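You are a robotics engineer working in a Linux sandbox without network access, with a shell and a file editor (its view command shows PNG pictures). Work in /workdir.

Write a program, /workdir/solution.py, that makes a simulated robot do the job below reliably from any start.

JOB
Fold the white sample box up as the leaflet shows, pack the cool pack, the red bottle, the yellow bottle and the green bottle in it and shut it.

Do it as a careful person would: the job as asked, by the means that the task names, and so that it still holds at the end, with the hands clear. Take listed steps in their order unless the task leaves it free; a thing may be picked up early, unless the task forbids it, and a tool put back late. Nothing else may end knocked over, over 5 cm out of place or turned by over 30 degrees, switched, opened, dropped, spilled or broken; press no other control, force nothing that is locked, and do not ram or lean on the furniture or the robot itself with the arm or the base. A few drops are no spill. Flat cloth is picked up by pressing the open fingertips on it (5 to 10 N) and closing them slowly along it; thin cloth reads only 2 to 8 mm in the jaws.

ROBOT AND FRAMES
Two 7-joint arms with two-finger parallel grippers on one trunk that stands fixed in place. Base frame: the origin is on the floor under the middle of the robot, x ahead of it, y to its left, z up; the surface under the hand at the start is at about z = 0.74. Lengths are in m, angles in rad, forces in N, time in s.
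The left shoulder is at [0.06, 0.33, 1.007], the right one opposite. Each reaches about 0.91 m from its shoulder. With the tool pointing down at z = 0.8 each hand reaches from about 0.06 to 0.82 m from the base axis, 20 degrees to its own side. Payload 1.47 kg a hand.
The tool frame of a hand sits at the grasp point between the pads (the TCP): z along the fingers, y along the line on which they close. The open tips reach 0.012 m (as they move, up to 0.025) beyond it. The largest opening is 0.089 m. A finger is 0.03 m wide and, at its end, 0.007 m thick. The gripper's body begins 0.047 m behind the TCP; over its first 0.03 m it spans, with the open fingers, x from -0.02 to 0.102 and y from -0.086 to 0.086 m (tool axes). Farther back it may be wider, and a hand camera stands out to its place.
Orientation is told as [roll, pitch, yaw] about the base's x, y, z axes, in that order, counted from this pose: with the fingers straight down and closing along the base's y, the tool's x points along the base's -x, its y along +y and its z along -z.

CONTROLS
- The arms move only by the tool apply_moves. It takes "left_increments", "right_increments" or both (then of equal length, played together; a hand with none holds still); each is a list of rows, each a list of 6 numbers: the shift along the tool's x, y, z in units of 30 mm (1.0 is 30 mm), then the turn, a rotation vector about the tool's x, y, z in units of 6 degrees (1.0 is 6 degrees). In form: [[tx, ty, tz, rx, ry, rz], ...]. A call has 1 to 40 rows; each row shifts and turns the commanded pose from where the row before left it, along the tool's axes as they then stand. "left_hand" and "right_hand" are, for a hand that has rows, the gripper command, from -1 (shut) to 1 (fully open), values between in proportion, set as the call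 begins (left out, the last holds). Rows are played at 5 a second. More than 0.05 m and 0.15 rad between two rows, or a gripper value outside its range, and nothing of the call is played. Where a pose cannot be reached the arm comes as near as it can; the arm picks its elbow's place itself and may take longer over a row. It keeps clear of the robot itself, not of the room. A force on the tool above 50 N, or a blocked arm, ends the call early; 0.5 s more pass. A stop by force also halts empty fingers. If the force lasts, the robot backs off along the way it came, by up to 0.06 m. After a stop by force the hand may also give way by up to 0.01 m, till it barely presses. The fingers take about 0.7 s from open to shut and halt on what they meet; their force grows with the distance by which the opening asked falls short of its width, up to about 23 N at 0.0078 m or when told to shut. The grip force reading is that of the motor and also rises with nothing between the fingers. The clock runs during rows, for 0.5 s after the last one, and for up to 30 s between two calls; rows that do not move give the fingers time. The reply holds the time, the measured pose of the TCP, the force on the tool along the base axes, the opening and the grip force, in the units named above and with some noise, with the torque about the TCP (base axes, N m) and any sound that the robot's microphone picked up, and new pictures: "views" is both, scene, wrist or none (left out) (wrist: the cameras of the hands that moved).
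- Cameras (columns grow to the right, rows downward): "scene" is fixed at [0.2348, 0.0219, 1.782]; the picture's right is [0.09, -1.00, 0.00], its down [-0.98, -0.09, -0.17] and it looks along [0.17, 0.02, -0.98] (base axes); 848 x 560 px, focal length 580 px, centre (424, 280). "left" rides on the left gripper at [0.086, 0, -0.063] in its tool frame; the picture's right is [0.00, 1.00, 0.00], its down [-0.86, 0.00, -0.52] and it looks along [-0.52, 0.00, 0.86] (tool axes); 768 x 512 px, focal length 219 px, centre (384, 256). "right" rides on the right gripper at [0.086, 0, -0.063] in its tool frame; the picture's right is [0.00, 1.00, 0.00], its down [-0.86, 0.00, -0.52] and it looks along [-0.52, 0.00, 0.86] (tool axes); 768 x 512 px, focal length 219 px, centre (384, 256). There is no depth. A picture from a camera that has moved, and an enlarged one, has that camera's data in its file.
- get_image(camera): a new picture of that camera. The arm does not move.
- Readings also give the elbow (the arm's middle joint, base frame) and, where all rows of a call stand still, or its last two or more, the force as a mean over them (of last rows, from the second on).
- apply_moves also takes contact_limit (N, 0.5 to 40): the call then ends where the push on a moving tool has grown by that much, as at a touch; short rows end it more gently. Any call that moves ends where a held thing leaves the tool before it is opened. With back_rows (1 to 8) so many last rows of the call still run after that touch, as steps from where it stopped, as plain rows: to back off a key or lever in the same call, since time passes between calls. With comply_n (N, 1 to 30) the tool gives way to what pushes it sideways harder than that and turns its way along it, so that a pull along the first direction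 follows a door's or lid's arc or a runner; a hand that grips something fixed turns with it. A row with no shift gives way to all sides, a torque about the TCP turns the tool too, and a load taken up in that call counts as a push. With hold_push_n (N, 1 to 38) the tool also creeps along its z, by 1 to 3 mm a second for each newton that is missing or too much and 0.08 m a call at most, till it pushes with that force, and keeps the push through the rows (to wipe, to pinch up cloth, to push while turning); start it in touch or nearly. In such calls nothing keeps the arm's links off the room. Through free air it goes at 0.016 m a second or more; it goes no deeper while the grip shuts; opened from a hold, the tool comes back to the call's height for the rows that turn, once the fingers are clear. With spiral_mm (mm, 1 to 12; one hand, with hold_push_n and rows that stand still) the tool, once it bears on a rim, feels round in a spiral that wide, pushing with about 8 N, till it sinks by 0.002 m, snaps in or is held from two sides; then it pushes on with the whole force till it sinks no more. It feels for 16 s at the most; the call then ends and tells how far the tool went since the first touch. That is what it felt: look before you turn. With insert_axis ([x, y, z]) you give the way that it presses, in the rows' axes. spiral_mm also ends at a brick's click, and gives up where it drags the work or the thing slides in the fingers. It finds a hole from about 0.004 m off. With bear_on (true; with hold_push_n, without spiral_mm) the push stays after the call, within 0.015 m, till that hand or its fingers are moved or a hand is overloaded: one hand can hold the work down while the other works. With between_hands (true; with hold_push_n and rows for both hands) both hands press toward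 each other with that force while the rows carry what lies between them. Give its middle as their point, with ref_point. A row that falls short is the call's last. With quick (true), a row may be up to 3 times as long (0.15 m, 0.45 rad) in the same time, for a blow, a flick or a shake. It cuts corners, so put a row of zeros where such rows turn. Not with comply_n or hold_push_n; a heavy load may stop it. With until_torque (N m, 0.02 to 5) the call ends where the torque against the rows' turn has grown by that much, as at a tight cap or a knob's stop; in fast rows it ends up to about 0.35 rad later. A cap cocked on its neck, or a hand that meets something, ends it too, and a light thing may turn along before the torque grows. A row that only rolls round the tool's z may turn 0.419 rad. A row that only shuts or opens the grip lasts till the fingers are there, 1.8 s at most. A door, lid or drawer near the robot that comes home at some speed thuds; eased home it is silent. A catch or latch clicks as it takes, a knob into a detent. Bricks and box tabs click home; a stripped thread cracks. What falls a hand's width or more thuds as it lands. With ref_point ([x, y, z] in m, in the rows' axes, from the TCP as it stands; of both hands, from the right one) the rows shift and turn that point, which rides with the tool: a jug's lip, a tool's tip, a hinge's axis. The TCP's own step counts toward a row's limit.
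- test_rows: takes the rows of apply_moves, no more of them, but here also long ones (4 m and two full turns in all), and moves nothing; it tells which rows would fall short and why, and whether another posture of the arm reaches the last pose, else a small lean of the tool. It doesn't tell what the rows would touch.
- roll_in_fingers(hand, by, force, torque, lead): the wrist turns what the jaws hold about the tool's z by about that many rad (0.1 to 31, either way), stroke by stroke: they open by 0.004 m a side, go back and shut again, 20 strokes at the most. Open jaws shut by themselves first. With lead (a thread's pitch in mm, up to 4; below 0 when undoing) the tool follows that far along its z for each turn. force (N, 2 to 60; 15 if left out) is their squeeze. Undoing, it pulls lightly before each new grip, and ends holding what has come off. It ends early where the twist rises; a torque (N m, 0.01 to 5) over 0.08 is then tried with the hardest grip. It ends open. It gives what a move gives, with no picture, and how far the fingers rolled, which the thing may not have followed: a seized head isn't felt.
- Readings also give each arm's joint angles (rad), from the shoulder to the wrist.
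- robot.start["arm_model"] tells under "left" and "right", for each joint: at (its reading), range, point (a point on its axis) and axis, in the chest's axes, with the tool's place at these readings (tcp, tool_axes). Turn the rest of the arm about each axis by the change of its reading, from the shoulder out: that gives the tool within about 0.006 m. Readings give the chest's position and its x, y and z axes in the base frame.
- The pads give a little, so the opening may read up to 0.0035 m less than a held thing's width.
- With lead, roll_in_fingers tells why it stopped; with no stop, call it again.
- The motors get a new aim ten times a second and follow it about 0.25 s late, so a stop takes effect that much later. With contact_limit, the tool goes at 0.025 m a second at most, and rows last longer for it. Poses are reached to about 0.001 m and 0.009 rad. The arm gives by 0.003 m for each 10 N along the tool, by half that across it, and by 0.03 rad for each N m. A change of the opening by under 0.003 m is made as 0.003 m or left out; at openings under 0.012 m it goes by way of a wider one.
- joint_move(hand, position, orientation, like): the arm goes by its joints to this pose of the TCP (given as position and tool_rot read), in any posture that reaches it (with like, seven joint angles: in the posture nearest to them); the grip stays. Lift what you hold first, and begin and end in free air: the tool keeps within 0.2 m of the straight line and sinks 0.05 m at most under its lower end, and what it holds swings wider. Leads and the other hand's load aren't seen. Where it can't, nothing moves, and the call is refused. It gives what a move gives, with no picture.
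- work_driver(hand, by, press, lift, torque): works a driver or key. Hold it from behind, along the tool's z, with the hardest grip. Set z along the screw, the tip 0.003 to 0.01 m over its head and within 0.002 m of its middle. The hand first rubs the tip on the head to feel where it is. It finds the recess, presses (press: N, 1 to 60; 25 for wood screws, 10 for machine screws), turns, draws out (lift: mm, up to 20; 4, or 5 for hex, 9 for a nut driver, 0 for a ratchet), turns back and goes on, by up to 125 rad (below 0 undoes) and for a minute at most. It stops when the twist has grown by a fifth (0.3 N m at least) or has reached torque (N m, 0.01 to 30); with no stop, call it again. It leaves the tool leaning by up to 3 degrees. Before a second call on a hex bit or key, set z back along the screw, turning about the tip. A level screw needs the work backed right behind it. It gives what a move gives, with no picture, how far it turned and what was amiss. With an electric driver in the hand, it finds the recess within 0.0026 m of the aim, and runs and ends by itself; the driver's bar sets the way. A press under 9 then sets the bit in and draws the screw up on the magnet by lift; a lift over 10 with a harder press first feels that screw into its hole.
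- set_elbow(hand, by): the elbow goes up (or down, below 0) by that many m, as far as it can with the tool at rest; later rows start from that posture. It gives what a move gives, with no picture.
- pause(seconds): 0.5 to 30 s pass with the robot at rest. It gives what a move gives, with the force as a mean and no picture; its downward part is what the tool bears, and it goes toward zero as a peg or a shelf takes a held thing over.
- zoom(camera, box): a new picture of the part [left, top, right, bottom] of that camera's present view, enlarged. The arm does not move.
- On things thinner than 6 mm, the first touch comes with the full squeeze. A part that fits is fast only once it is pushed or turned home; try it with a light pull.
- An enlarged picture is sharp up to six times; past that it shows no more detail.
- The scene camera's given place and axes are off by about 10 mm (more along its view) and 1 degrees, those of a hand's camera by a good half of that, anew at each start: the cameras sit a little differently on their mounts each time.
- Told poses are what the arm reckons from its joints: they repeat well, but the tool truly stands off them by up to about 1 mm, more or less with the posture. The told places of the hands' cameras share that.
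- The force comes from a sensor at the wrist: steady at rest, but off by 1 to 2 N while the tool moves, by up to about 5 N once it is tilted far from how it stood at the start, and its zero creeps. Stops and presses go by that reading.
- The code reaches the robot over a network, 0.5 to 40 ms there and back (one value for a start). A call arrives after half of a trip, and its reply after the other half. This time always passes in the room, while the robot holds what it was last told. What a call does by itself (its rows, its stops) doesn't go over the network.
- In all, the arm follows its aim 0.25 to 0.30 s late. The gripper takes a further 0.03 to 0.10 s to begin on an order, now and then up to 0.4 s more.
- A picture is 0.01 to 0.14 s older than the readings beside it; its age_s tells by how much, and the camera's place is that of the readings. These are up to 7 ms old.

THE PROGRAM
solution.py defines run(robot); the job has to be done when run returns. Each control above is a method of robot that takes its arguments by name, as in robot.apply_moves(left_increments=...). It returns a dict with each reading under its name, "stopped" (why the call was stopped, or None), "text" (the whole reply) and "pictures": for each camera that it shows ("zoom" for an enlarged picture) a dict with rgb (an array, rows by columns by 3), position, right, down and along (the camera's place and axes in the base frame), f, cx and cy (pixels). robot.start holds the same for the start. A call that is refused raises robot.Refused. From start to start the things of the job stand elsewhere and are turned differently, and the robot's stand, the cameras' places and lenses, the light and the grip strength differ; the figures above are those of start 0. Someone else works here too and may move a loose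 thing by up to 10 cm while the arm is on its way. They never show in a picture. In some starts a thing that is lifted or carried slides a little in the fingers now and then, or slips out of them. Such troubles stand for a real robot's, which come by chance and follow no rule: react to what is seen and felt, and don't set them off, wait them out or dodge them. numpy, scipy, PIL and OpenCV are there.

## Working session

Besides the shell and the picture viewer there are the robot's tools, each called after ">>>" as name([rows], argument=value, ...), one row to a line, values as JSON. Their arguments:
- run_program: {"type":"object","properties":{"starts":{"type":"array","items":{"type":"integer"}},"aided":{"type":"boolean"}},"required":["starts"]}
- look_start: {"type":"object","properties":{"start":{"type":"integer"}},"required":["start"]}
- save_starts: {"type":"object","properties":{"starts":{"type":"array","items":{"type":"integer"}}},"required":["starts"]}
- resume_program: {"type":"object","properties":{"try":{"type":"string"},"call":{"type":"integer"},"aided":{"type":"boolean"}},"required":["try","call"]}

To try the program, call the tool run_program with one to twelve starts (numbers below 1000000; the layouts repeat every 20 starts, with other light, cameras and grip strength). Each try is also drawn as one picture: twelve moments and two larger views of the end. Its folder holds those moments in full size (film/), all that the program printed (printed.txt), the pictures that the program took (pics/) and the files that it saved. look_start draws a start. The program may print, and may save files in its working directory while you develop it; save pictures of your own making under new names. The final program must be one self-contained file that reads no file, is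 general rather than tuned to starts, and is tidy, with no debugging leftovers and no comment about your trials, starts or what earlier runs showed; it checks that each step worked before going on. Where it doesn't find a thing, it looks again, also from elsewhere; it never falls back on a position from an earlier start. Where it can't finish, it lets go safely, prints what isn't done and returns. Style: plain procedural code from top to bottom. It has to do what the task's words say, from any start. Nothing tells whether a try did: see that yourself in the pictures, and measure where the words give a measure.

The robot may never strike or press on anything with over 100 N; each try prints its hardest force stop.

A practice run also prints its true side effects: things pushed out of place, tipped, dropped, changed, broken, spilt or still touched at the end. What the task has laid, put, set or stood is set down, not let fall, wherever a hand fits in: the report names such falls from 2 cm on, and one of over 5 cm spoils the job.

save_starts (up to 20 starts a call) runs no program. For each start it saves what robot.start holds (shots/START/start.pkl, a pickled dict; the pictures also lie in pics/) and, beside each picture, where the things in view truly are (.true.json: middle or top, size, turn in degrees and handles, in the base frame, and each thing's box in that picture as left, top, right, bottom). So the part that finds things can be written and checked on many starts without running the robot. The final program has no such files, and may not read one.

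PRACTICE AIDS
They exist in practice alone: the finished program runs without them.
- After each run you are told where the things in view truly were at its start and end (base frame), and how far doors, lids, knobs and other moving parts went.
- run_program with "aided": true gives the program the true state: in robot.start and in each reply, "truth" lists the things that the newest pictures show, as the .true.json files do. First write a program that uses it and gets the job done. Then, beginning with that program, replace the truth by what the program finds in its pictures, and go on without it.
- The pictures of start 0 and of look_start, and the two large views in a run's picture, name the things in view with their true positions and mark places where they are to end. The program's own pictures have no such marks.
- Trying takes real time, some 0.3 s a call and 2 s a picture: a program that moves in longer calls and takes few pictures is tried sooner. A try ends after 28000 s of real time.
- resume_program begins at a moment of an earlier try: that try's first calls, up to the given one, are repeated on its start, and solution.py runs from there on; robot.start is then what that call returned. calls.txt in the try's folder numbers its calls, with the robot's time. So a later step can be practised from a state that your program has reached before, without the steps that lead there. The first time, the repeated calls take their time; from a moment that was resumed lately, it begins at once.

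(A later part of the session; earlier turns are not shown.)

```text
truly, at the end (base frame, m): white sample box inside top [0.424, 0.223, 0.743], turned -93.0 degrees; white sample box right lid wing middle [0.422, 0.13, 0.77], turned to 87.4 degrees (shut 90.0, open 0.0); white sample box left lid wing middle [0.431, 0.315, 0.77], turned to 87.2 degrees (shut 90.0, open 0.0); white sample box right side middle [0.417, 0.126, 0.763], turned to 89.5 degrees (shut 90.0, open 0.0); white sample box left side middle [0.427, 0.32, 0.763], turned to 88.9 degrees (shut 90.0, open 0.0); white sample box lid middle [0.429, 0.223, 0.786], turned to 92.0 degrees (shut 90.0, open 0.0); white sample box left front ear middle [0.36, 0.296, 0.763], turned to 89.5 degrees (shut 90.0, open 0.0); white sample box wall top middle [0.356, 0.226, 0.785], turned to 83.9 degrees (shut 90.0, open 0.0); white sample box back wall middle [0.492, 0.22, 0.763], turned to 86.9 degrees (shut 90.0, open 0.0); white sample box lid flap middle [0.364, 0.226, 0.77], turned to 87.2 degrees (shut 90.0, open 0.0); white sample box inner wall middle [0.36, 0.226, 0.764], turned to 95.1 degrees (shut 90.0, open 0.0); white sample box front wall middle [0.353, 0.226, 0.763], turned to 89.3 degrees (shut 90.0, open 0.0); white sample board middle [0.51, -0.048, 0.744], turned -177.0 degrees
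truly, parts that move: white sample box inner wall turns from 90 (shut) to 0 (open) degrees: 0 at the start, 0 to 109.2 on the way, 95.1 at the end; white sample box left front ear turns from 90 (shut) to 0 (open) degrees: -0 at the start, -22 to 169.5 on the way, 89.5 at the end; white sample box left side turns from 90 (shut) to 0 (open) degrees: 0 at the start, 0 to 144.8 on the way, 88.9 at the end; white sample box left back ear turns from 90 (shut) to 0 (open) degrees: 0 at the start, -22 to 172 on the way, 89.3 at the end; white sample box back wall turns from 90 (shut) to 0 (open) degrees: -0 at the start, -0.2 to 90.6 on the way, 86.9 at the end; white sample box wall top turns from 90 (shut) to 0 (open) degrees: -0 at the start, -0 to 98 on the way, 83.9 at the end; white sample box left lid wing turns from 90 (shut) to 0 (open) degrees: 0 at the start, -1.1 to 104.6 on the way, 87.2 at the end; white sample box front wall turns from 90 (shut) to 0 (open) degrees: -0 at the start, -0 to 91.7 on the way, 89.3 at the end

start 7: the program ran to its end; ended at 699 s after 358 calls; force stops 0; side effects: none; picture: runs/060_start7/film.png
truly, at the start (base frame, m): white sample box middle [0.482, 0.34, 0.741], turned -24.0 degrees; cool pack middle [0.41, -0.183, 0.758], turned -127.0 degrees; white sample box inside top [0.483, 0.342, 0.743], turned -24.0 degrees; red bottle middle [0.43, -0.056, 0.763], turned -127.0 degrees; yellow bottle middle [0.478, -0.092, 0.763], turned -127.0 degrees; green bottle middle [0.526, -0.128, 0.763], turned -127.0 degrees; white sample board middle [0.446, -0.135, 0.744], turned -127.0 degrees; white sample box wall top middle [0.436, 0.235, 0.741], turned to -0.0 degrees (shut 90.0, open 0.0); white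 sample box inner wall middle [0.426, 0.212, 0.741], turned to 0.0 degrees (shut 90.0, open 0.0); white sample box front wall middle [0.446, 0.257, 0.741], turned to -0.0 degrees (shut 90.0, open 0.0); white sample box left front ear middle [0.337, 0.303, 0.741], turned to -0.0 degrees (shut 90.0, open 0.0); white sample box left side middle [0.374, 0.388, 0.741], turned to 0.0 degrees (shut 90.0, open 0.0); white sample box right front ear middle [0.553, 0.208, 0.741], turned to -0.0 degrees (shut 90.0, open 0.0); white sample box right side middle [0.59, 0.292, 0.741], turned to 0.0 degrees (shut 90.0, open 0.0); white sample box back wall middle [0.519, 0.423, 0.741], turned to -0.0 degrees (shut 90.0, open 0.0); white sample box left back ear middle [0.411, 0.471, 0.741], turned to 0.0 degrees (shut 90.0, open 0.0)
truly, at the end (base frame, m): white sample box middle [0.349, 0.224, 0.741], turned -91.0 degrees; cool pack middle [0.353, 0.278, 0.753], turned -91.0 degrees; white sample box left lid wing middle [0.351, 0.317, 0.781], turned to 86.9 degrees (shut 90.0, open 0.0); white sample box left side middle [0.351, 0.321, 0.763], turned to 88.8 degrees (shut 90.0, open 0.0); white sample box lid middle [0.355, 0.224, 0.796], turned to 78.7 degrees (shut 90.0, open 0.0); white sample box right lid wing middle [0.347, 0.131, 0.781], turned to 86.9 degrees (shut 90.0, open 0.0); white sample box lid flap middle [0.279, 0.226, 0.796], turned to 54.6 degrees (shut 90.0, open 0.0); white sample box wall top middle [0.283, 0.225, 0.785], turned to 84.1 degrees (shut 90.0, open 0.0); white sample box back wall middle [0.418, 0.222, 0.763], turned to 90.6 degrees (shut 90.0, open 0.0); white sample box right side middle [0.347, 0.127, 0.763], turned to 88.8 degrees (shut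 90.0, open 0.0); white sample box inner wall middle [0.287, 0.225, 0.764], turned to 94.9 degrees (shut 90.0, open 0.0); white sample box front wall middle [0.28, 0.226, 0.763], turned to 89.3 degrees (shut 90.0, open 0.0); white sample board middle [0.446, -0.135, 0.744], turned -127.0 degrees
truly, parts that move: white sample box wall top turns from 90 (shut) to 0 (open) degrees: -0 at the start, -0 to 97.8 on the way, 84.1 at the end; white sample box inner wall turns from 90 (shut) to 0 (open) degrees: 0 at the start, 0 to 108.8 on the way, 94.9 at the end; white sample box front wall turns from 90 (shut) to 0 (open) degrees: -0 at the start, -0 to 91.7 on the way, 89.3 at the end; white sample box left front ear turns from 90 (shut) to 0 (open) degrees: -0 at the start, -20.8 to 168.6 on the way, 89.5 at the end; white sample box left side turns from 90 (shut) to 0 (open) degrees: 0 at the start, 0 to 144.3 on the way, 88.8 at the end; white sample box right front ear turns from 90 (shut) to 0 (open) degrees: -0 at the start, -12.3 to 165.4 on the way, 89.5 at the end; white sample box right side turns from 90 (shut) to 0 (open) degrees: 0 at the start, 0 to 140.8 on the way, 88.8 at the end; white sample box back wall turns from 90 (shut) to 0 (open) degrees: -0 at the start, -0 to 90.6 on the way, 90.6 at the end
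FAILED in shut 356 <run_path>.Trouble: the right arm fell short of where it had to be

start 8: the program ran to its end; ended at 756 s after 390 calls; force stops 0; side effects: none; picture: runs/060_start8/film.png
truly, at the start (base frame, m): white sample box middle [0.495, 0.306, 0.741], turned -20.0 degrees; cool pack middle [0.424, -0.1, 0.758], turned 134.0 degrees; white sample box inside top [0.496, 0.308, 0.743], turned -20.0 degrees; red bottle middle [0.546, -0.141, 0.763], turned 134.0 degrees; yellow bottle middle [0.503, -0.182, 0.763], turned 134.0 degrees; green bottle middle [0.459, -0.224, 0.763], turned 134.0 degrees; white sample board middle [0.466, -0.144, 0.744], turned 134.0 degrees; white sample box left front ear middle [0.353, 0.258, 0.741], turned to -0.0 degrees (shut 90.0, open 0.0); white sample box front wall middle [0.465, 0.221, 0.741], turned to -0.0 degrees (shut 90.0, open 0.0); white sample box wall top middle [0.456, 0.197, 0.741], turned to -0.0 degrees (shut 90.0, open 0.0); white sample box inner wall middle [0.448, 0.174, 0.741], turned to 0.0 degrees (shut 90.0, open 0.0); white sample box left side middle [0.384, 0.346, 0.741], turned to 0.0 degrees (shut 90.0, open 0.0); white sample box right front ear middle [0.575, 0.179, 0.741], turned to -0.0 degrees (shut 90.0, open 0.0); white sample box left back ear middle [0.414, 0.431, 0.741], turned to 0.0 degrees (shut 90.0, open 0.0); white sample box back wall middle [0.526, 0.392, 0.741], turned to -0.0 degrees (shut 90.0, open 0.0); white sample box right side middle [0.606, 0.266, 0.741], turned to 0.0 degrees (shut 90.0, open 0.0)
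truly, at the end (base frame, m): white sample box middle [0.406, 0.233, 0.741], turned -90.0 degrees; white sample box inside top [0.408, 0.233, 0.743], turned -90.0 degrees; white sample box left lid wing middle [0.411, 0.326, 0.769], turned to 87.2 degrees (shut 90.0, open 0.0); white sample box right lid wing middle [0.41, 0.14, 0.769], turned to 87.2 degrees (shut 90.0, open 0.0); white sample box left side middle [0.406, 0.33, 0.763], turned to 89.0 degrees (shut 90.0, open 0.0); white sample box right side middle [0.405, 0.136, 0.763], turned to 89.0 degrees (shut 90.0, open 0.0); white sample box lid middle [0.413, 0.233, 0.785], turned to 92.3 degrees (shut 90.0, open 0.0); white sample box wall top middle [0.34, 0.233, 0.785], turned to 85.9 degrees (shut 90.0, open 0.0); white sample box back wall middle [0.476, 0.232, 0.763], turned to 87.0 degrees (shut 90.0, open 0.0); white sample box lid flap middle [0.348, 0.233, 0.769], turned to 87.0 degrees (shut 90.0, open 0.0); white sample box inner wall middle [0.344, 0.233, 0.764], turned to 93.1 degrees (shut 90.0, open 0.0); white sample box front wall middle [0.336, 0.233, 0.763], turned to 89.3 degrees (shut 90.0, open 0.0); white sample board middle [0.466, -0.144, 0.744], turned 134.0 degrees; box leaflet middle [0.84, -0.042, 0.873], turned -74.0 degrees
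truly, parts that move: white sample box left front ear turns from 90 (shut) to 0 (open) degrees: -0 at the start, -22 to 165.8 on the way, 89.5 at the end; white sample box front wall turns from 90 (shut) to 0 (open) degrees: -0 at the start, -0.2 to 91.6 on the way, 89.3 at the end; white sample box wall top turns from 90 (shut) to 0 (open) degrees: -0 at the start, -0 to 98.2 on the way, 85.9 at the end; white sample box inner wall turns from 90 (shut) to 0 (open) degrees: 0 at the start, 0 to 109 on the way, 93.1 at the end; white sample box left side turns from 90 (shut) to 0 (open) degrees: 0 at the start, 0 to 144.7 on the way, 89 at the end; white sample box right front ear turns from 90 (shut) to 0 (open) degrees: -0 at the start, -8 to 170.6 on the way, 89.5 at the end; white sample box left back ear turns from 90 (shut) to 0 (open) degrees: 0 at the start, -22 to 172 on the way, 89.3 at the end; white sample box back wall turns from 90 (shut) to 0 (open) degrees: -0 at the start, -0.2 to 90.6 on the way, 87 at the end

start 9: the program ran to its end; ended at 269 s after 143 calls; force stops 0; side effects: lab box right side is still touched; lab box left side is still touched; lab box inner is still touched; picture: runs/060_start9/film.png
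truly, at the start (base frame, m): white sample box middle [0.365, 0.367, 0.741], turned -39.0 degrees; cool pack middle [0.432, -0.023, 0.758], turned 73.0 degrees; white sample box inside top [0.367, 0.369, 0.743], turned -39.0 degrees; red bottle middle [0.457, -0.149, 0.763], turned 73.0 degrees; yellow bottle middle [0.4, -0.132, 0.763], turned 73.0 degrees; green bottle middle [0.342, -0.115, 0.763], turned 73.0 degrees; white sample board middle [0.415, -0.081, 0.744], turned 73.0 degrees; white sample box right back ear middle [0.514, 0.363, 0.741], turned to 0.0 degrees (shut 90.0, open 0.0); white sample box back wall middle [0.423, 0.438, 0.741], turned to -0.0 degrees (shut 90.0, open 0.0); white sample box right lid wing middle [0.562, 0.438, 0.741], turned to 0.0 degrees (shut 90.0, open 0.0); white sample box lid middle [0.476, 0.504, 0.741], turned to 0.0 degrees (shut 90.0, open 0.0); white sample box right side middle [0.457, 0.293, 0.741], turned to 0.0 degrees (shut 90.0, open 0.0); white sample box lid flap middle [0.527, 0.567, 0.741], turned to 0.0 degrees (shut 90.0, open 0.0); box leaflet middle [0.785, -0.03, 0.873], turned -89.0 degrees; white sample box left lid wing middle [0.394, 0.574, 0.741], turned to 0.0 degrees (shut 90.0, open 0.0); white sample box left back ear middle [0.331, 0.511, 0.741], turned to 0.0 degrees (shut 90.0, open 0.0)
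truly, at the end (base frame, m): white sample box middle [0.436, 0.256, 0.741], turned -63.0 degrees; cool pack middle [0.432, -0.023, 0.758], turned 73.0 degrees; white sample box inside top [0.437, 0.257, 0.743], turned -63.0 degrees; red bottle middle [0.457, -0.149, 0.763], turned 73.0 degrees; yellow bottle middle [0.4, -0.132, 0.763], turned 73.0 degrees; green bottle middle [0.342, -0.115, 0.763], turned 73.0 degrees; white sample box left side middle [0.392, 0.342, 0.763], turned to 90.0 degrees (shut 90.0, open 0.0); white sample box right side middle [0.48, 0.17, 0.763], turned to 89.7 degrees (shut 90.0, open 0.0); white sample box right front ear middle [0.409, 0.164, 0.763], turned to 89.2 degrees (shut 90.0, open 0.0); white sample box left back ear middle [0.471, 0.385, 0.763], turned to -5.6 degrees (shut 90.0, open 0.0); white sample box left front ear middle [0.346, 0.288, 0.763], turned to 90.0 degrees (shut 90.0, open 0.0); white sample box inner wall middle [0.396, 0.236, 0.779], turned to 13.9 degrees (shut 90.0, open 0.0); white sample box wall top middle [0.374, 0.225, 0.784], turned to 94.2 degrees (shut 90.0, open 0.0); white sample box front wall middle [0.373, 0.224, 0.763], turned to 85.2 degrees (shut 90.0, open 0.0); white sample box right back ear middle [0.56, 0.211, 0.763], turned to -0.6 degrees (shut 90.0, open 0.0); white sample box back wall middle [0.517, 0.298, 0.741], turned to 0.0 degrees (shut 90.0, open 0.0)
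truly, parts that move: white sample box right back ear turns from 90 (shut) to 0 (open) degrees: 0 at the start, -10 to 0 on the way, -0.6 at the end; white sample box back wall turns from 90 (shut) to 0 (open) degrees: -0 at the start, -0 to 5.6 on the way, 0 at the end; white sample box right lid wing turns from 90 (shut) to 0 (open) degrees: 0 at the start, 0 to 0 on the way, 0 at the end; white sample box lid turns from 90 (shut) to 0 (open) degrees: 0 at the start, 0 to 4.8 on the way, 4.8 at the end; white sample box right side turns from 90 (shut) to 0 (open) degrees: 0 at the start, 0 to 139.7 on the way, 89.7 at the end; white sample box lid flap turns from 90 (shut) to 0 (open) degrees: 0 at the start, 0 to 0 on the way, 0 at the end; white sample box left lid wing turns from 90 (shut) to 0 (open) degrees: 0 at the start, 0 to 0.7 on the way, 0.7 at the end; white sample box left back ear turns from 90 (shut) to 0 (open) degrees: 0 at the start, -18.3 to 0 on the way, -5.6 at the end
FAILED in front 141 <run_path>.Trouble: the right side is not in the fingers

start 10: the program ran to its end; ended at 697 s after 356 calls; force stops 0; side effects: none; picture: runs/060_start10/film.png
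truly, at the start (base frame, m): white sample box middle [0.419, 0.331, 0.741], turned -102.0 degrees; cool pack middle [0.487, -0.048, 0.758], turned 77.0 degrees; white sample box inside top [0.42, 0.331, 0.743], turned -102.0 degrees; red bottle middle [0.519, -0.172, 0.763], turned 77.0 degrees; yellow bottle middle [0.461, -0.158, 0.763], turned 77.0 degrees; green bottle middle [0.403, -0.145, 0.763], turned 77.0 degrees; white sample board middle [0.473, -0.106, 0.744], turned 77.0 degrees; white sample box right side middle [0.393, 0.216, 0.741], turned to 0.0 degrees (shut 90.0, open 0.0); white sample box right back ear middle [0.481, 0.197, 0.741], turned to 0.0 degrees (shut 90.0, open 0.0); box leaflet middle [0.817, -0.087, 0.873], turned -84.0 degrees; white sample box right front ear middle [0.303, 0.236, 0.741], turned to -0.0 degrees (shut 90.0, open 0.0); white sample box back wall middle [0.507, 0.312, 0.741], turned to -0.0 degrees (shut 90.0, open 0.0); white sample box right lid wing middle [0.57, 0.187, 0.741], turned to 0.0 degrees (shut 90.0, open 0.0); white sample box front wall middle [0.33, 0.351, 0.741], turned to -0.0 degrees (shut 90.0, open 0.0); white sample box lid middle [0.591, 0.293, 0.741], turned to 0.0 degrees (shut 90.0, open 0.0); white sample box wall top middle [0.306, 0.356, 0.741], turned to -0.0 degrees (shut 90.0, open 0.0)
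truly, at the end (base frame, m): white sample box middle [0.416, 0.224, 0.741], turned -92.0 degrees; white sample box inside top [0.417, 0.224, 0.743], turned -92.0 degrees; white sample box left lid wing middle [0.424, 0.316, 0.769], turned to 87.2 degrees (shut 90.0, open 0.0); white sample box right lid wing middle [0.416, 0.131, 0.769], turned to 87.2 degrees (shut 90.0, open 0.0); white sample box left side middle [0.42, 0.32, 0.763], turned to 89.0 degrees (shut 90.0, open 0.0); white sample box right side middle [0.412, 0.127, 0.763], turned to 89.0 degrees (shut 90.0, open 0.0); white sample box lid middle [0.423, 0.223, 0.785], turned to 92.5 degrees (shut 90.0, open 0.0); white sample box right front ear middle [0.347, 0.157, 0.763], turned to 89.5 degrees (shut 90.0, open 0.0); white sample box wall top middle [0.35, 0.226, 0.785], turned to 84.9 degrees (shut 90.0, open 0.0); white sample box back wall middle [0.486, 0.221, 0.763], turned to 87.0 degrees (shut 90.0, open 0.0); white sample box lid flap middle [0.358, 0.226, 0.768], turned to 86.9 degrees (shut 90.0, open 0.0); white sample box inner wall middle [0.353, 0.226, 0.764], turned to 94.2 degrees (shut 90.0, open 0.0); white sample box front wall middle [0.346, 0.226, 0.763], turned to 89.3 degrees (shut 90.0, open 0.0); white sample board middle [0.473, -0.106, 0.744], turned 77.0 degrees; box leaflet middle [0.817, -0.087, 0.873], turned -84.0 degrees
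truly, parts that move: white sample box right side turns from 90 (shut) to 0 (open) degrees: 0 at the start, 0 to 140.7 on the way, 89 at the end; white sample box right back ear turns from 90 (shut) to 0 (open) degrees: 0 at the start, -12.6 to 172 on the way, 89.4 at the end; white sample box right front ear turns from 90 (shut) to 0 (open) degrees: -0 at the start, -12.6 to 170.3 on the way, 89.5 at the end; white sample box back wall turns from 90 (shut) to 0 (open) degrees: -0 at the start, -0.4 to 90.6 on the way, 87 at the end; white sample box right lid wing turns from 90 (shut) to 0 (open) degrees: 0 at the start, 0 to 105.2 on the way, 87.2 at the end; white sample box front wall turns from 90 (shut) to 0 (open) degrees: -0 at the start, -0 to 91.7 on the way, 89.3 at the end; white sample box lid turns from 90 (shut) to 0 (open) degrees: 0 at the start, 0 to 92.5 on the way, 92.5 at the end; white sample box wall top turns from 90 (shut) to 0 (open) degrees: -0 at the start, -0 to 98.1 on the way, 84.9 at the end
```

```bash
cd /workdir/runs; for n in 0 2 9; do echo "== $n"; grep -E "raised|HEARD|STOP| re " 060_start$n/log.txt | cut -c1-200; awk '/raise_front/{p=1} p' 060_start$n/trace.txt | sed 's/<lock_front:[0-9]*//; s/  */ /g' | tail -n +15 | cut -c1-175; done
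```

```text
== 0
[113] t211 re box 409 237 -66.7 seen 0.85 err [-0.2 -0.1] -0.4 ls 66/65 lfe 87/88 lbe -3/-2 rs 63/65 rfe 86/86
[129] t244 raised box 411 239 -65.9 seen 0.79 err [ 0.2 -0.6] 0.2 front 84/86 top 5/6 inner 6/6 ls 90/91 lfe 87/89 lbe -3/-3 rs 74/72 rfe 85/88
    ('le', lambda: fold_front_ear('left')), ('re', lambda: fold_front_ear('right')), ('raised', lambda: raise_front()), ('front', lambda: lock_front()),
128 track:692<raise_front:1049 left true [-1.5 3.7] 0.5 front 86 top 7 inner 6 ls 91 lfe 89 lbe -3 rs 72 rfe 88
129 track:692<raise_front:1049 right true [-1.5 3.7] 0.5 front 86 top 6 inner 6 ls 91 lfe 89 lbe -3 rs 72 rfe 88
130 roll_front:1070 | L0 tip[-96.5 12.2 9.2] F[-1.6 1.7 13. ] g3.3 | R7 tip[ 20.9 -161.3 50.5] F[ 0. -0.2 0.4] g0.0
131 roll_front:1071 | L0 tip[-96.4 12.1 9. ] F[-1.4 1.5 11.9] g3.3 | R15 tip[ 75.1 -173.1 40.2] F[-0.1 -0.1 0.2] g80.3
132 roll_front:1073 | L0 tip[-95.8 12. 8.9] F[ 0.1 1.4 11.4] g3.3 | R14 tip[ 80.2 -86.8 51.5] F[-0.3 -1.8 0.1] g80.3
133 roll_front:1075 | L0 tip[-95.9 13.2 8.9] F[0.8 3.9 9.9] g3.7 | R7 tip[ 81.7 -61.4 50.8] F[ 1.5 -5.9 0.4] g80.3
134 roll_front:1076 | L0 tip[-97. 13.4 8.8] F[-1.9 3.5 10.4] g3.3 | R11 tip[ 63.4 -20.7 45.9] F[ 1.2 -1.2 3.2] g81.0
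135 roll_front:1082 | L0 tip[-96.7 12.8 8.8] F[-1.8 2.8 10.7] g3.3 | R4 tip[ 61.8 -21.2 44.4] F[1.4 0.8 4. ] g81.8
136 roll_front:1082 | L0 tip[-96.7 12.2 8.7] F[-1.9 2.5 10.3] g3.3 | R3 tip[ 60.7 -24.2 42. ] F[1.5 1.1 4. ] g81.8
137 roll_front:1082 | L0 tip[-96.6 12. 8.6] F[-2.1 2.5 10.1] g3.3 | R3 tip[ 60.5 -25.8 39.2] F[1.2 1.3 3.6] g81.8
138 roll_front:1082 | L0 tip[-96.6 12. 8.6] F[-2.2 2.5 10.2] g3.3 | R3 tip[ 59.6 -23.5 35.7] F[1. 0.1 3.9] g81.8
139 roll_front:1082 | L0 tip[-96.5 12. 8.6] F[-1.9 2.5 10.1] g3.3 | R4 tip[ 58.5 -23.5 30.8] F[-0.1 0.6 4.6] g82.1
140 roll_front:1082 | L0 tip[-95.2 10.5 8.6] F[ 1. 0.6 10. ] g3.3 | R10 tip[ 95.4 -25.3 25.9] F[-3.4 2.5 5. ] g81.0
141 roll_front:1082 | L0 tip[-95.3 10.5 8.5] F[0.9 0.7 9.9] g3.3 | R4 tip[ 95.6 -29.6 19.4] F[-1.1 1.9 6. ] g80.7
142 roll_front:1085 | L0 tip[-94.2 8.3 8.2] F[ 1.9 -2.6 10.7] g3.3 | R8 tip[ 97.5 -25.5 8.1] F[-0.4 2.9 0.4] g3.3
143 roll_front:1088 | L4 tip[-94.6 6.5 8.3] F[-0. -0.3 0.4] g30.0
144 roll_front:1089 | L3 tip[-107.3 8.6 64.4] F[-0. -0.1 0.5] g30.0
145 travel:572<squeeze_front:1107 | L15 tip[-51. -65.1 90.2] F[ 0. -0.3 0.4] g80.3
146 track:692<squeeze_front:1108 left true [ 1.1 -8.7] -0.2 front 87 top 92 inner 41 ls 90 lfe 89 lbe -3 rs 90 rfe 89
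147 track:692<squeeze_front:1108 right true [ 1.1 -8.7] -0.2 front 87 top 92 inner 41 ls 90 lfe 89 lbe -3 rs 90 rfe 89
148 squeeze_front:1109 | L1 tip[-51. -65.3 90. ] F[-0.2 -0.1 0.7] g80.3
149 lower:521<squeeze_front:1110 | L6 tip[-50.9 -65.3 19. ] F[-0. -0.2 0.4] g80.3
150 squeeze_front:1111 | L6 tip[-51. -65.1 9.6] F[-1.1 1.6 0.8] g14.1
151 left true [-0.5 -1.3] 0.2 front 89 top 71 inner 103 ls 88 lfe 90 lbe -3 rs 90 rfe 90
152 right true [-0.2 -0.7] 0.2 front 89 top 70 inner 104 ls 88 lfe 90 lbe -3 rs 90 rfe 90
== 2
   [18] STOP stopped in row 2 (left hand): the held thing left the tool; the commanded pose is now the 
[123] t237 re box 451 240 -59.3 seen 0.82 err [-0.7  0.5] -0.1 ls 67/66 lfe 73/88 lbe -6/-6 rs 64/65 rfe 87/87
[139] t270 raised box 453 242 -58.1 seen 0.74 err [-1.3  0.7] 0.2 front 85/87 top 5/7 inner 5/6 ls 90/91 lfe 72/90 lbe -6/-6 rs 74/72 rfe 87/88
   [150] STOP stopped in row 5 (right hand): the held thing left the tool; the commanded pose is now the
    ('le', lambda: fold_front_ear('left')), ('re', lambda: fold_front_ear('right')), ('raised', lambda: raise_front()), ('front', lambda: lock_front()),
138 track:692<raise_front:1049 left true [0.6 2.1] 1.0 front 87 top 7 inner 6 ls 91 lfe 90 lbe -6 rs 72 rfe 88
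139 track:692<raise_front:1049 right true [0.6 2.1] 1.0 front 87 top 7 inner 6 ls 91 lfe 90 lbe -6 rs 72 rfe 88
140 roll_front:1070 | L0 tip[-95. 11.6 8.1] F[-1. 2.3 10.3] g3.2 | R7 tip[ 19.6 -160.6 51. ] F[0.1 0.2 0.2] g0.0
141 roll_front:1071 | L0 tip[-95. 11.4 8. ] F[-1.2 1.6 10.3] g3.2 | R15 tip[ 74.4 -172.8 40.7] F[ 0.3 0.2 -0. ] g80.0
142 roll_front:1073 | L0 tip[-94.6 11.4 7.8] F[-0.6 1.4 10. ] g3.2 | R14 tip[ 79.5 -86.8 52.1] F[-0.8 -1.1 -0. ] g80.0
143 roll_front:1075 | L0 tip[-95.2 12.7 7.9] F[0.2 5.3 6.5] g4.8 | R7 tip[ 82. -61.5 51.9] F[ 1.6 -5.3 0.2] g80.0
144 roll_front:1076 | L0 tip[-99.3 13.4 7.7] F[-8.1 6.8 6.9] g9.2 | R11 tip[ 70.6 -21.8 45.7] F[ 9.6 -7.5 3.5] g82.8
145 roll_front:1082 | L0 tip[-99.6 13. 7.7] F[-8.8 6. 7.6] g9.2 | R4 tip[ 68.8 -22.7 42.6] F[ 9. -3.9 3. ] g84.0
146 roll_front:1082 | L0 tip[-99.8 12.5 7.8] F[-9.4 5.2 8.2] g8.9 | R3 tip[ 67.3 -26.8 40.3] F[ 8.5 -3.8 2.8] g84.0
147 roll_front:1082 | L0 tip[-99.9 12.3 7.9] F[-9.4 5. 8.2] g8.4 | R3 tip[ 66.9 -27.4 38.6] F[ 8.2 -3.8 2.3] g84.4
148 roll_front:1082 | L0 tip[-99.6 12.5 7.8] F[-8.9 5.2 7.8] g8.9 | R3 tip[ 66.8 -25. 35.3] F[ 8.7 -6.5 4.5] g84.4
149 roll_front:1082 | L0 tip[-99.7 12.4 7.8] F[-8.8 5.1 7.8] g8.9 | R4 tip[ 67. -25. 31.8] F[ 8.8 -4.1 4.4] g84.4
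150 roll_front:1082 | R10 tip[ 79.7 -24.7 31.7] F[ 0.3 -1. 2.9] g83.3 STOP
151 roll_front:1082 | L7 tip[-94.6 11.9 7.4] F[1.1 0.5 9.3] g3.2 | R7 tip[ 93.3 -26.2 24.7] F[-2.9 0.7 5. ] g84.0
152 roll_front:1082 | L0 tip[-94.2 12. 7.3] F[2.1 0.8 8.8] g3.2 | R4 tip[ 93.4 -29.4 18.6] F[-3.2 2.8 6. ] g83.5
153 roll_front:1085 | L0 tip[-93.5 11.7 7.3] F[ 3.6 -0. 9. ] g3.2 | R8 tip[ 88.7 -26.9 9.8] F[-7.9 -0.6 4. ] g37.2
154 left true [3.1 0. ] -0.3 front 86 top 96 inner 12 ls 90 lfe 90 lbe -6 rs 90 rfe 89
155 right true [3.1 0. ] -0.3 front 86 top 96 inner 12 ls 90 lfe 90 lbe -6 rs 90 rfe 89
== 9
[111] t209 re box 433 258 -63.5 seen 0.96 err [-0.5 -0.3] -0.3 ls 66/66 lfe 85/86 lbe -6/-6 rs 64/65 rfe 88/88
[127] t241 raised box 435 258 -62.9 seen 0.92 err [-0.4  0.1] 0.0 front 85/88 top 4/6 inner 5/5 ls 90/91 lfe 86/90 lbe -6/-6 rs 73/72 rfe 86/89
   [138] STOP stopped in row 4 (right hand): the held thing left the tool; the commanded pose is now the
    ('le', lambda: fold_front_ear('left')), ('re', lambda: fold_front_ear('right')), ('raised', lambda: raise_front()), ('front', lambda: lock_front()),
126 track:692<raise_front:1049 left true [1.4 2.4] 0.5 front 88 top 6 inner 5 ls 91 lfe 90 lbe -6 rs 72 rfe 89
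127 track:692<raise_front:1049 right true [1.4 2.4] 0.5 front 88 top 6 inner 5 ls 91 lfe 90 lbe -6 rs 72 rfe 89
128 roll_front:1070 | L0 tip[-96.3 11.4 8.3] F[-1.8 2. 8.8] g3.2 | R7 tip[ 21.7 -159.4 49.2] F[ 0. 0.1 -0.4] g0.0
129 roll_front:1071 | L0 tip[-96.3 11.1 8.2] F[-1.7 1.4 10.1] g3.2 | R15 tip[ 75.3 -172. 39.3] F[ 0.1 -0.1 -0.7] g80.4
130 roll_front:1073 | L0 tip[-95.9 10.9 8.1] F[-0.4 1.1 9.9] g3.2 | R14 tip[ 80.8 -85.8 50.8] F[-0.5 -1.6 -1.2] g80.4
131 roll_front:1075 | L0 tip[-96. 13.4 8. ] F[-0.5 5.3 6.9] g4.4 | R7 tip[ 83.3 -60.5 49.9] F[ 1.6 -5.9 -1.4] g80.4
132 roll_front:1076 | L0 tip[-99.6 13.8 7.9] F[-7.5 7.1 6.4] g8.0 | R11 tip[ 70.8 -20.8 42.8] F[ 8.6 -7.6 1.8] g82.4
133 roll_front:1082 | L0 tip[-100.1 13.3 7.8] F[-8.4 6. 7.1] g7.6 | R4 tip[ 67.8 -21.7 40.9] F[ 7.1 -4.2 2.1] g82.8
134 roll_front:1082 | L0 tip[-100.1 12.8 7.8] F[-8.3 5.1 7.7] g7.6 | R3 tip[ 66.6 -24.4 39. ] F[ 6.7 -3.1 2.8] g82.8
135 roll_front:1082 | L0 tip[-99.9 12.6 7.8] F[-8. 4.8 7.8] g7.2 | R3 tip[ 66.1 -25.6 37. ] F[ 6.5 -2.9 2.7] g82.8
136 roll_front:1082 | L0 tip[-99.8 12.5 7.7] F[-7.6 4.9 7.5] g7.2 | R3 tip[ 65.9 -24. 33.4] F[ 7.3 -6.8 4.5] g83.2
137 roll_front:1082 | L0 tip[-99.8 12.6 7.7] F[-7.5 4.8 7.6] g7.2 | R4 tip[ 66. -23.7 29.9] F[ 7.1 -5. 5.6] g83.2
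138 roll_front:1082 | R10 tip[ 75.1 -23.5 30.7] F[ 0.4 -1.3 1.9] g82.8 STOP
139 roll_front:1082 | L8 tip[-96. 11.6 7.5] F[1.9 2.4 8.3] g3.2 | R8 tip[ 95. -27.6 23. ] F[-2.6 0.7 3.8] g83.6
140 roll_front:1082 | L0 tip[-95.7 11.2 7.4] F[2.4 1.7 8.6] g3.2 | R4 tip[ 94. -29.7 17.9] F[-3.2 2.4 5.1] g83.2
141 roll_front:1085 | L0 tip[-94.6 10.5 7.1] F[5. 0.7 8.2] g3.2 | R8 tip[ 88.4 -27.6 11. ] F[-8.4 -2. 4.4] g36.4
142 left true [ 1.9 -0.2] 0.0 front 85 top 94 inner 14 ls 90 lfe 90 lbe -6 rs 90 rfe 89
143 right true [ 1.9 -0.2] 0.0 front 85 top 94 inner 14 ls 90 lfe 90 lbe -6 rs 90 rfe 89
```

```bash
cd /workdir/runs; for n in 5; do echo "== $n"; grep -E "raised|HEARD|STOP| re " 060_start$n/log.txt | cut -c1-200; awk '/raise_front/{p=1} /turn_tray/{p=0} p' 060_start$n/trace.txt | sed 's/<lock_front:[0-9]*//; s/  */ /g' | tail -n +15 | cut -c1-175; done; for n in 1 7; do tail -9 060_start$n/trace.txt | sed 's/  */ /g' | cut -c1-200; done
```

```text
== 5
   [18] STOP stopped in row 10 (left hand): the held thing left the tool; the commanded pose is now the
   [21] STOP stopped in row 2 (left hand): the held thing left the tool; the commanded pose is now the 
[147] t297 re box 444 227 -55.4 seen 0.75 err [-0.5 -0. ] -0.2 ls 66/66 lfe 91/92 lbe -8/-8 rs 62/63 rfe 90/90
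[163] t337 raised box 444 229 -54.9 seen 0.83 err [-0.6 -1.1] -0.1 front 85/86 top 4/6 inner 5/6 ls 90/91 lfe 90/92 lbe -8/-8 rs 75/73 rfe 91/90
   [198] HEARD click, click
   [296] STOP stopped in row 5 (right hand): the force on the tool changed by as much as was asked; the 
   [362] STOP stopped in row 4 (right hand): the held thing left the tool; the commanded pose is now the
   [374] STOP stopped in row 4 (left hand): the held thing left the tool; the commanded pose is now the 
   [379] STOP stopped in row 3 (left hand): the held thing left the tool; the commanded pose is now the 
162 track:692<raise_front:1049 left true [-0.6 3.2] 0.7 front 86 top 6 inner 6 ls 91 lfe 92 lbe -8 rs 73 rfe 90
163 track:692<raise_front:1049 right true [-0.6 3.2] 0.7 front 86 top 6 inner 6 ls 91 lfe 92 lbe -8 rs 73 rfe 90
164 roll_front:1070 | L0 tip[-96. 12.7 6.9] F[-1.4 2.5 10.8] g3.3 | R7 tip[ 20.6 -160.5 49.9] F[0.3 0. 0.4] g0.0
165 roll_front:1071 | L0 tip[-95.8 12.3 6.8] F[-1.1 2.2 11.2] g3.3 | R15 tip[ 74.6 -172.6 40.1] F[0.2 0.2 0.3] g80.3
166 roll_front:1073 | L0 tip[-95.1 12.1 6.4] F[ 0.8 1.6 10.5] g3.3 | R14 tip[ 80.2 -86.9 51.7] F[ 0.1 -1.5 0.1] g80.3
167 roll_front:1075 | L0 tip[-95.5 13.6 6.3] F[1.2 4. 7.7] g3.5 | R7 tip[ 81.5 -60.9 52.2] F[ 0.9 -4.8 0.4] g80.3
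168 roll_front:1076 | L0 tip[-97.1 13.4 6.1] F[-2.4 4.5 7.9] g3.3 | R11 tip[ 63.3 -19.7 46.9] F[ 2. -1.6 3.1] g81.2
169 roll_front:1082 | L0 tip[-96.8 12.5 6. ] F[-1.7 2. 9.1] g3.3 | R4 tip[ 61.7 -21.6 44.8] F[1.8 1.4 4. ] g81.6
170 roll_front:1082 | L0 tip[-96.7 12.2 6.1] F[-1.9 1.7 9.4] g2.9 | R3 tip[ 60.6 -24.7 42.4] F[1.7 1.6 3.7] g81.6
171 roll_front:1082 | L0 tip[-96.7 12.1 6. ] F[-1.8 1.7 9.3] g2.9 | R3 tip[ 59.9 -26.1 39.5] F[1.1 1.3 3.5] g81.6
172 roll_front:1082 | L0 tip[-96.7 12.1 6. ] F[-1.7 1.7 9.1] g2.9 | R3 tip[ 59.4 -22.9 36.5] F[0.4 0.7 4.4] g81.6
173 roll_front:1082 | L0 tip[-96.6 12.1 5.9] F[-1.6 1.8 8.9] g2.9 | R4 tip[ 58. -23.3 32.3] F[-0.3 0.7 4.8] g82.1
174 roll_front:1082 | L0 tip[-95.4 11.4 5.9] F[0.8 0.3 8.8] g2.9 | R10 tip[ 95.2 -25.7 26.5] F[-2.8 2.9 4.8] g81.6
175 roll_front:1082 | L0 tip[-95.4 11.4 5.8] F[0.9 0.3 8.6] g2.9 | R4 tip[ 95.9 -28.8 19.9] F[-1.4 2.2 5.7] g81.6
176 roll_front:1085 | L0 tip[-94.8 10.7 5.7] F[ 2.2 -2.2 11.2] g3.3 | R8 tip[ 97.5 -25.2 9.1] F[-1.1 2.4 0.4] g3.3
177 roll_front:1088 | L4 tip[-94.3 9.1 5.6] F[-0. 0.1 0.3] g29.9
178 roll_front:1089 | L3 tip[-107.4 9.8 62.1] F[-0.2 0.4 0.1] g29.9
179 travel:572<squeeze_front:1107 | L15 tip[-50.9 -64.5 87.2] F[0. 0.2 0.1] g79.6
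180 track:692<squeeze_front:1108 left true [ 2. -7.7] -0.1 front 87 top 94 inner 39 ls 90 lfe 89 lbe -8 rs 90 rfe 89
181 track:692<squeeze_front:1108 right true [ 2. -7.7] -0.1 front 87 top 94 inner 39 ls 90 lfe 89 lbe -8 rs 90 rfe 89
182 squeeze_front:1109 | L1 tip[-51. -64.7 87.3] F[0. 0.4 0.2] g79.6
183 lower:521<squeeze_front:1110 | L6 tip[-51.5 -64.9 16.6] F[0. 0.3 0.2] g79.6
184 squeeze_front:1111 | L6 tip[-52.1 -65.2 7.1] F[-0.6 0.4 0.4] g9.2
185 leave_front:1101<squeeze_front:1114 | L3 tip[-51. -64.6 7.4] F[-0.3 -0.1 0.1] g29.7
186 leave_front:1102<squeeze_front:1114 | L3 tip[-51.3 -64.9 73. ] F[-0.1 0.3 0.2] g29.7
187 lock_front:1134 | L3 tip[-111.2 -64.8 123.8] F[-0.1 0.3 0.2] g29.7
188 lock_front:1135 | R4 tip[ 96.6 -20.7 7.7] F[0.7 0.1 0.4] g20.0
189 lock_front:1136 | R3 tip[ 97.2 -21.6 77.1] F[0.6 0. 0.1] g20.0
190 travel:572<hover:893<seat_front:1123 | R15 tip[ 30.6 -66.6 74.5] F[0.6 0. 0.5] g0.0
191 track:692<stayed:715<hover:894 right true [ 0.3 -2.4] 0.0 front 89 top 79 inner 100 ls 88 lfe 90 lbe -8 rs 90 rfe 90
192 travel:572<overview:706<hover:896 | R15 tip[116.3 28.8 170. ] F[0.6 0.2 0.5] g0.0
193 track:692<overview:707<hover:896 right true [0.2 1.4] 0.2 front 89 top 79 inner 100 ls 88 lfe 90 lbe -8 rs 90 rfe 90
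194 travel:572<hover:893<seat_front:1123 | R15 tip[ 30.8 -66.4 74.2] F[0.6 0.1 0.5] g0.0
195 track:692<stayed:715<hover:894 right true [0.1 0.6] -0.1 front 89 top 79 inner 100 ls 88 lfe 90 lbe -8 rs 90 rfe 90
196 seat_front:1124 | R1 tip[ 31. -66.3 74.3] F[0.6 0.2 0.5] g0.0
197 lower:521<seat_front:1125 | R4 tip[ 31.2 -66.5 51.6] F[0.6 0.2 0.5] g0.0
198 seat_front:1126 | R10 tip[ 31.7 -66.5 45.6] F[ 0.6 -0.7 20.6] g0.0
199 seat_front:1127 | R6 tip[ 31.3 -66.5 59.2] F[0.4 0.1 0.4] g0.0
386 tuck_flap:1608<shut:1627 | R6 tip[123.9 -89. 91.2] F[-0.3 -0.1 0.5] g0.0
387 tuck_flap:1609<shut:1627 | L11 tip[-199.6 62.9 177.3] F[-0.3 -0. 0.3] g79.9
388 press_lid:1618<shut:1628 | R5 tip[ 172.4 -111.3 90.9] F[0.1 0.1 0.3] g0.0
389 track:692<press_lid:1619<shut:1628 right true [-0. -0.] -0.0 front 89 top 83 inner 96 flap 55 ls 89 lbe 90 lw 87 rs 89 rfe 90 rw 87
390 press_lid:1620<shut:1628 | R5 tip[131.6 -81.8 50.7] F[ 0.1 -0.2 0.3] g0.0
391 press_lid:1621<shut:1628 | R6 tip[145.8 -85.2 101.9] F[ 0. -0.2 0.2] g0.0
392 travel:572<overview:706<shut:1630 | L27 tip[-114.6 28.8 179.4] F[-0.1 0.1 0.4] g79.9 | R27 tip[ 179.6 -224.9 154.8] F[-0.2 -0.1 -0.1] g0.0
393 left true [-6. 22.6] -0.1 front 89 top 83 inner 96 back 91 lid 79 flap 55 ls 89 lfe 90 lbe 90 lw 87
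394 right true [-6. 22.6] -0.1 front 89 top 83 inner 96 back 91 lid 79 flap 55 ls 89 lfe 90 lbe 90 lw 87
350 tuck_flap:1608<shut:1627 | R6 tip[ 32.4 -91. 110.1] F[ 0.8 -0.4 0.3] g0.0
351 tuck_flap:1609<shut:1627 | L11 tip[-200.2 61.5 176. ] F[ 0. -0.8 0.5] g80.1
352 press_lid:1618<shut:1628 | R5 tip[ 53.7 -43.3 121.3] F[ 0.8 -0.4 0.3] g0.0
353 track:692<press_lid:1619<shut:1628 right true [-0.3 0. ] -0.1 front 89 top 84 inner 95 back 91 lid 79 flap 55 rs 89 rfe 90 rbe 90 rw 87
354 press_lid:1620<shut:1628 | R5 tip[ 50.5 -44.9 73.3] F[ 0.5 -0.3 0.3] g0.0
355 press_lid:1621<shut:1628 | R6 tip[ 54.2 -43.4 126.3] F[ 0.5 -0.5 -0.1] g0.0
356 travel:572<overview:706<shut:1630 | L27 tip[-115. 28. 178.6] F[-0.2 0.8 -0.5] g80.1 | R27 tip[191.9 -19.2 187.6] F[ 0.8 -0.4 0.2] g0.0
357 left true [ 0. -0.] 0.1 top 84 back 91 lid 79 flap 55 ls 89 lfe 90 lbe 90 lw 87 rs 89 rw 87
358 right true [ 0. -0.] 0.1 top 84 back 91 lid 79 flap 55 ls 89 lfe 90 lbe 90 lw 87 rs 89 rw 87
```

```bash
cd /workdir/runs; for n in 1 7; do grep -E "tuck_flap" 060_start$n/trace.txt | sed 's/<shut:[0-9]*//; s/  */ /g' | cut -c1-170; done; sed -n '1595,1601p' ../solution.py; grep -n "" 060_start1/calls.txt | sed -n '376,381p' | cut -c1-300; ls 060_start1 | grep -v '^v'; tail -22 060_start3/trace.txt | sed 's/<lock_front:[0-9]*//; s/  */ /g' | cut -c1-175; grep -c "" 060_start*/trace.txt
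```

```text
375 tuck_flap:1596 | L13 tip[-0.2 46.5 86.2] F[-0.4 0.3 0.2] g30.4
376 tuck_flap:1597 | L3 tip[-0.2 49.8 66.1] F[-0.2 0.3 -0.6] g79.9
377 tuck_flap:1598 | L9 tip[-0.2 36.1 54.7] F[-0.6 1.7 1.2] g79.9
378 tuck_flap:1599 | R36 tip[119.4 -84.5 109.5] F[ 0.2 -0.1 0.4] g0.0
379 track:692<tuck_flap:1601 left true [1.2 0.6] 0.3 top 83 inner 96 back 91 lid 67 flap 55 ls 89 lbe 90 lw 86 rbe 90 rw 87
380 track:692<tuck_flap:1601 right true [1.2 0.6] 0.3 top 83 inner 96 back 91 lid 67 flap 55 ls 89 lbe 90 lw 86 rbe 90 rw 87
381 lower:521<tuck_flap:1602 | R4 tip[110.4 -83.5 82.3] F[-0.2 0. 0.5] g0.0
382 tuck_flap:1603 | L15 tip[-0.3 35.6 54.4] F[-1.3 1.6 1.6] g79.9 | R15 tip[ 146.6 -100.4 70.6] F[-0.3 0. 0.1] g0.0
383 tuck_flap:1606 | L6 tip[-0.2 35.1 51.3] F[-1. 0.7 2.5] g80.5 | R6 tip[142.2 -99.1 62.7] F[ 0. -0.1 0.2] g0.0
384 tuck_flap:1606 | L6 tip[-0.4 33.8 48.3] F[-1. 1.2 2.3] g79.9 | R6 tip[139.6 -97.4 54.7] F[ 0.2 -0.1 0.2] g0.0
385 tuck_flap:1606 | L4 tip[-0.2 32.9 46.8] F[0. 1.3 2.3] g79.9 | R4 tip[137.7 -97.7 49.1] F[ 0. -0. 0.3] g0.0
386 tuck_flap:1608 | R6 tip[123.9 -89. 91.2] F[-0.3 -0.1 0.5] g0.0
387 tuck_flap:1609 | L11 tip[-199.6 62.9 177.3] F[-0.3 -0. 0.3] g79.9
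339 tuck_flap:1596 | L13 tip[-0.4 45.9 85.5] F[-0.2 -1.1 1. ] g30.4
340 tuck_flap:1597 | L3 tip[ 0.6 49.9 65. ] F[-0.3 -0.9 0.6] g80.1
341 tuck_flap:1598 | L9 tip[ 0.4 35.5 54. ] F[0. 0.5 3. ] g80.3
342 tuck_flap:1599 | R36 tip[ 27.1 -105.3 99.6] F[ 0.8 -0.6 0.5] g0.0
343 track:692<tuck_flap:1601 left true [-0.4 -2.1] 0.3 front 89 top 84 inner 95 back 91 lid 67 flap 55 lbe 90 lw 86 rbe 90 rw 86
344 track:692<tuck_flap:1601 right true [-0.4 -2.1] 0.3 front 89 top 84 inner 95 back 91 lid 67 flap 55 lbe 90 lw 86 rbe 90 rw 86
345 lower:521<tuck_flap:1602 | R4 tip[ 27.6 -102.4 97.3] F[ 0.5 -0.5 0.2] g0.0
346 tuck_flap:1603 | L15 tip[-0.3 35.7 53.6] F[-0.4 0.6 2.8] g80.3 | R15 tip[ 43.5 -64.6 95.1] F[ 0.6 -0.6 0.3] g0.0
347 tuck_flap:1606 | L6 tip[ 0.2 34.4 49.8] F[1. 0.4 3.3] g80.3 | R6 tip[ 42.4 -65.8 86.4] F[ 0.8 -0.4 0.4] g0.0
348 tuck_flap:1606 | L6 tip[ 0. 33.7 47.8] F[0. 0.4 3.2] g80.3 | R6 tip[ 41.8 -67.2 77.8] F[ 0.6 -0.4 0.3] g0.0
349 tuck_flap:1606 | L4 tip[-0.1 33.1 46.4] F[-0. 0.5 2.2] g80.1 | R4 tip[ 41.6 -67.4 72.5] F[ 0.8 -0.5 0.3] g0.0
350 tuck_flap:1608 | R6 tip[ 32.4 -91. 110.1] F[ 0.8 -0.4 0.3] g0.0
351 tuck_flap:1609 | L11 tip[-200.2 61.5 176. ] F[ 0. -0.8 0.5] g80.1

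    go('left', [shifted('left', vec(-10, 0, 40)), straddle(21, 15, 40)])
    go('left', straddle(21, 15, 12), 80, settle=2)
    go('left', [straddle(21, 15), straddle(21, 0.5)], step=4, settle=2); peek('backed', ('scene', 'left', 'right'))
    go('right', [shifted('right', vec(15, 0, 40)), on_box(vec(120, -90, 110), axes(-UP, vec(-1, 0.3, 0))),
                 finger(vec(0, -95, 100))], 0, settle=1)
    track(HANDS, {'lid': (55, 80), 'flap': (45, 70)}); report('front')
376:376 747.2 s apply_moves
377:377 749.5 s apply_moves
378:378 753.9 s apply_moves
379:379 753.9 s get_image
380:380 753.9 s get_image
381:381 756.3 s apply_moves
S_back.pkl
S_cal.pkl
S_ears.pkl
S_front.pkl
S_laid.pkl
S_le.pkl
S_ls.pkl
S_packed.pkl
S_raised.pkl
S_re.pkl
S_rs.pkl
S_tucked.pkl
S_wings.pkl
calls.txt
film
film.png
log.txt
pics
printed.txt
solution.py
trace.txt
177 leave_front:1102<squeeze_front:1114 | L3 tip[-50.2 -65.3 75.5] F[ 0.1 -0.2 -0.1] g30.4
178 lock_front:1134 | L3 tip[-110.1 -65.2 125.5] F[-0.1 -0.2 -0.1] g30.4
179 lock_front:1135 | R4 tip[ 96.6 -16.9 7. ] F[-0.1 0.2 0.2] g20.1
180 lock_front:1136 | R3 tip[ 97. -17.8 76.2] F[-0.2 0.3 -0.4] g20.1
181 travel:572<hover:893<seat_front:1123 | R15 tip[ 32.4 -65.4 73.9] F[-0.1 0.3 0.1] g0.0
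182 track:692<stayed:715<hover:894 right true [ 0.2 -1.2] -0.4 front 89 top 78 inner 101 ls 88 lfe 90 lbe -4 rs 90 rfe 90
183 travel:572<overview:706<hover:896 | R15 tip[117.4 29.4 169.3] F[-0.2 0.3 0.3] g0.0
184 track:692<overview:707<hover:896 right true [ 1.5 -5.5] -0.8 front 89 top 78 inner 101 ls 88 lfe 90 lbe -4 rs 90 rfe 90
185 travel:572<hover:893<seat_front:1123 | R15 tip[ 31.7 -65.7 73.8] F[-0.1 0.2 0.1] g0.0
186 track:692<stayed:715<hover:894 right true [-0.3 -1.1] -0.5 front 89 top 78 inner 101 ls 88 lfe 90 lbe -4 rs 90 rfe 90
187 travel:572<overview:706<hover:896 | R15 tip[117.7 30.5 169.5] F[0. 0.3 0.3] g0.0
188 track:692<overview:707<hover:896 right true [ 1.1 -5.4] -0.8 front 89 top 78 inner 101 ls 88 lfe 90 lbe -4 rs 90 rfe 90
189 travel:572<hover:893<seat_front:1123 | R15 tip[ 32. -64.9 74. ] F[0. 0.2 0.1] g0.0
190 track:692<stayed:715<hover:894 right true [-0.8 -1. ] -0.5 front 89 top 78 inner 101 ls 88 lfe 90 lbe -4 rs 90 rfe 90
191 travel:572<overview:706<hover:896 | R15 tip[117.6 30.2 169.7] F[0. 0.3 0.3] g0.0
192 track:692<overview:707<hover:896 right true [ 0.9 -5.9] -1.0 front 89 top 78 inner 101 ls 88 lfe 90 lbe -4 rs 90 rfe 90
193 travel:572<hover:893<seat_front:1123 | R15 tip[ 32.3 -65. 74.1] F[-0.2 0.1 -0. ] g0.0
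194 track:692<stayed:715<hover:894 right true [-0.6 -1.1] -0.5 front 89 top 78 inner 101 ls 88 lfe 90 lbe -4 rs 90 rfe 90
195 travel:572<overview:706<hover:896 | R15 tip[117.7 30.5 169.8] F[-0. 0.3 0.2] g0.0
196 track:692<overview:707<hover:896 right true [ 0.6 -6.2] -1.0 front 89 top 78 inner 101 ls 88 lfe 90 lbe -4 rs 90 rfe 90
197 left true [-0.7 -0.9] -0.5 front 89 top 78 inner 101 ls 88 lfe 90 lbe -4 rs 90 rfe 90
198 right true [-0.7 -0.9] -0.5 front 89 top 78 inner 101 ls 88 lfe 90 lbe -4 rs 90 rfe 90
060_start0/trace.txt:152
060_start1/trace.txt:394
060_start10/trace.txt:356
060_start2/trace.txt:155
060_start3/trace.txt:198
060_start4/trace.txt:175
060_start5/trace.txt:387
060_start7/trace.txt:358
060_start8/trace.txt:390
060_start9/trace.txt:143
```

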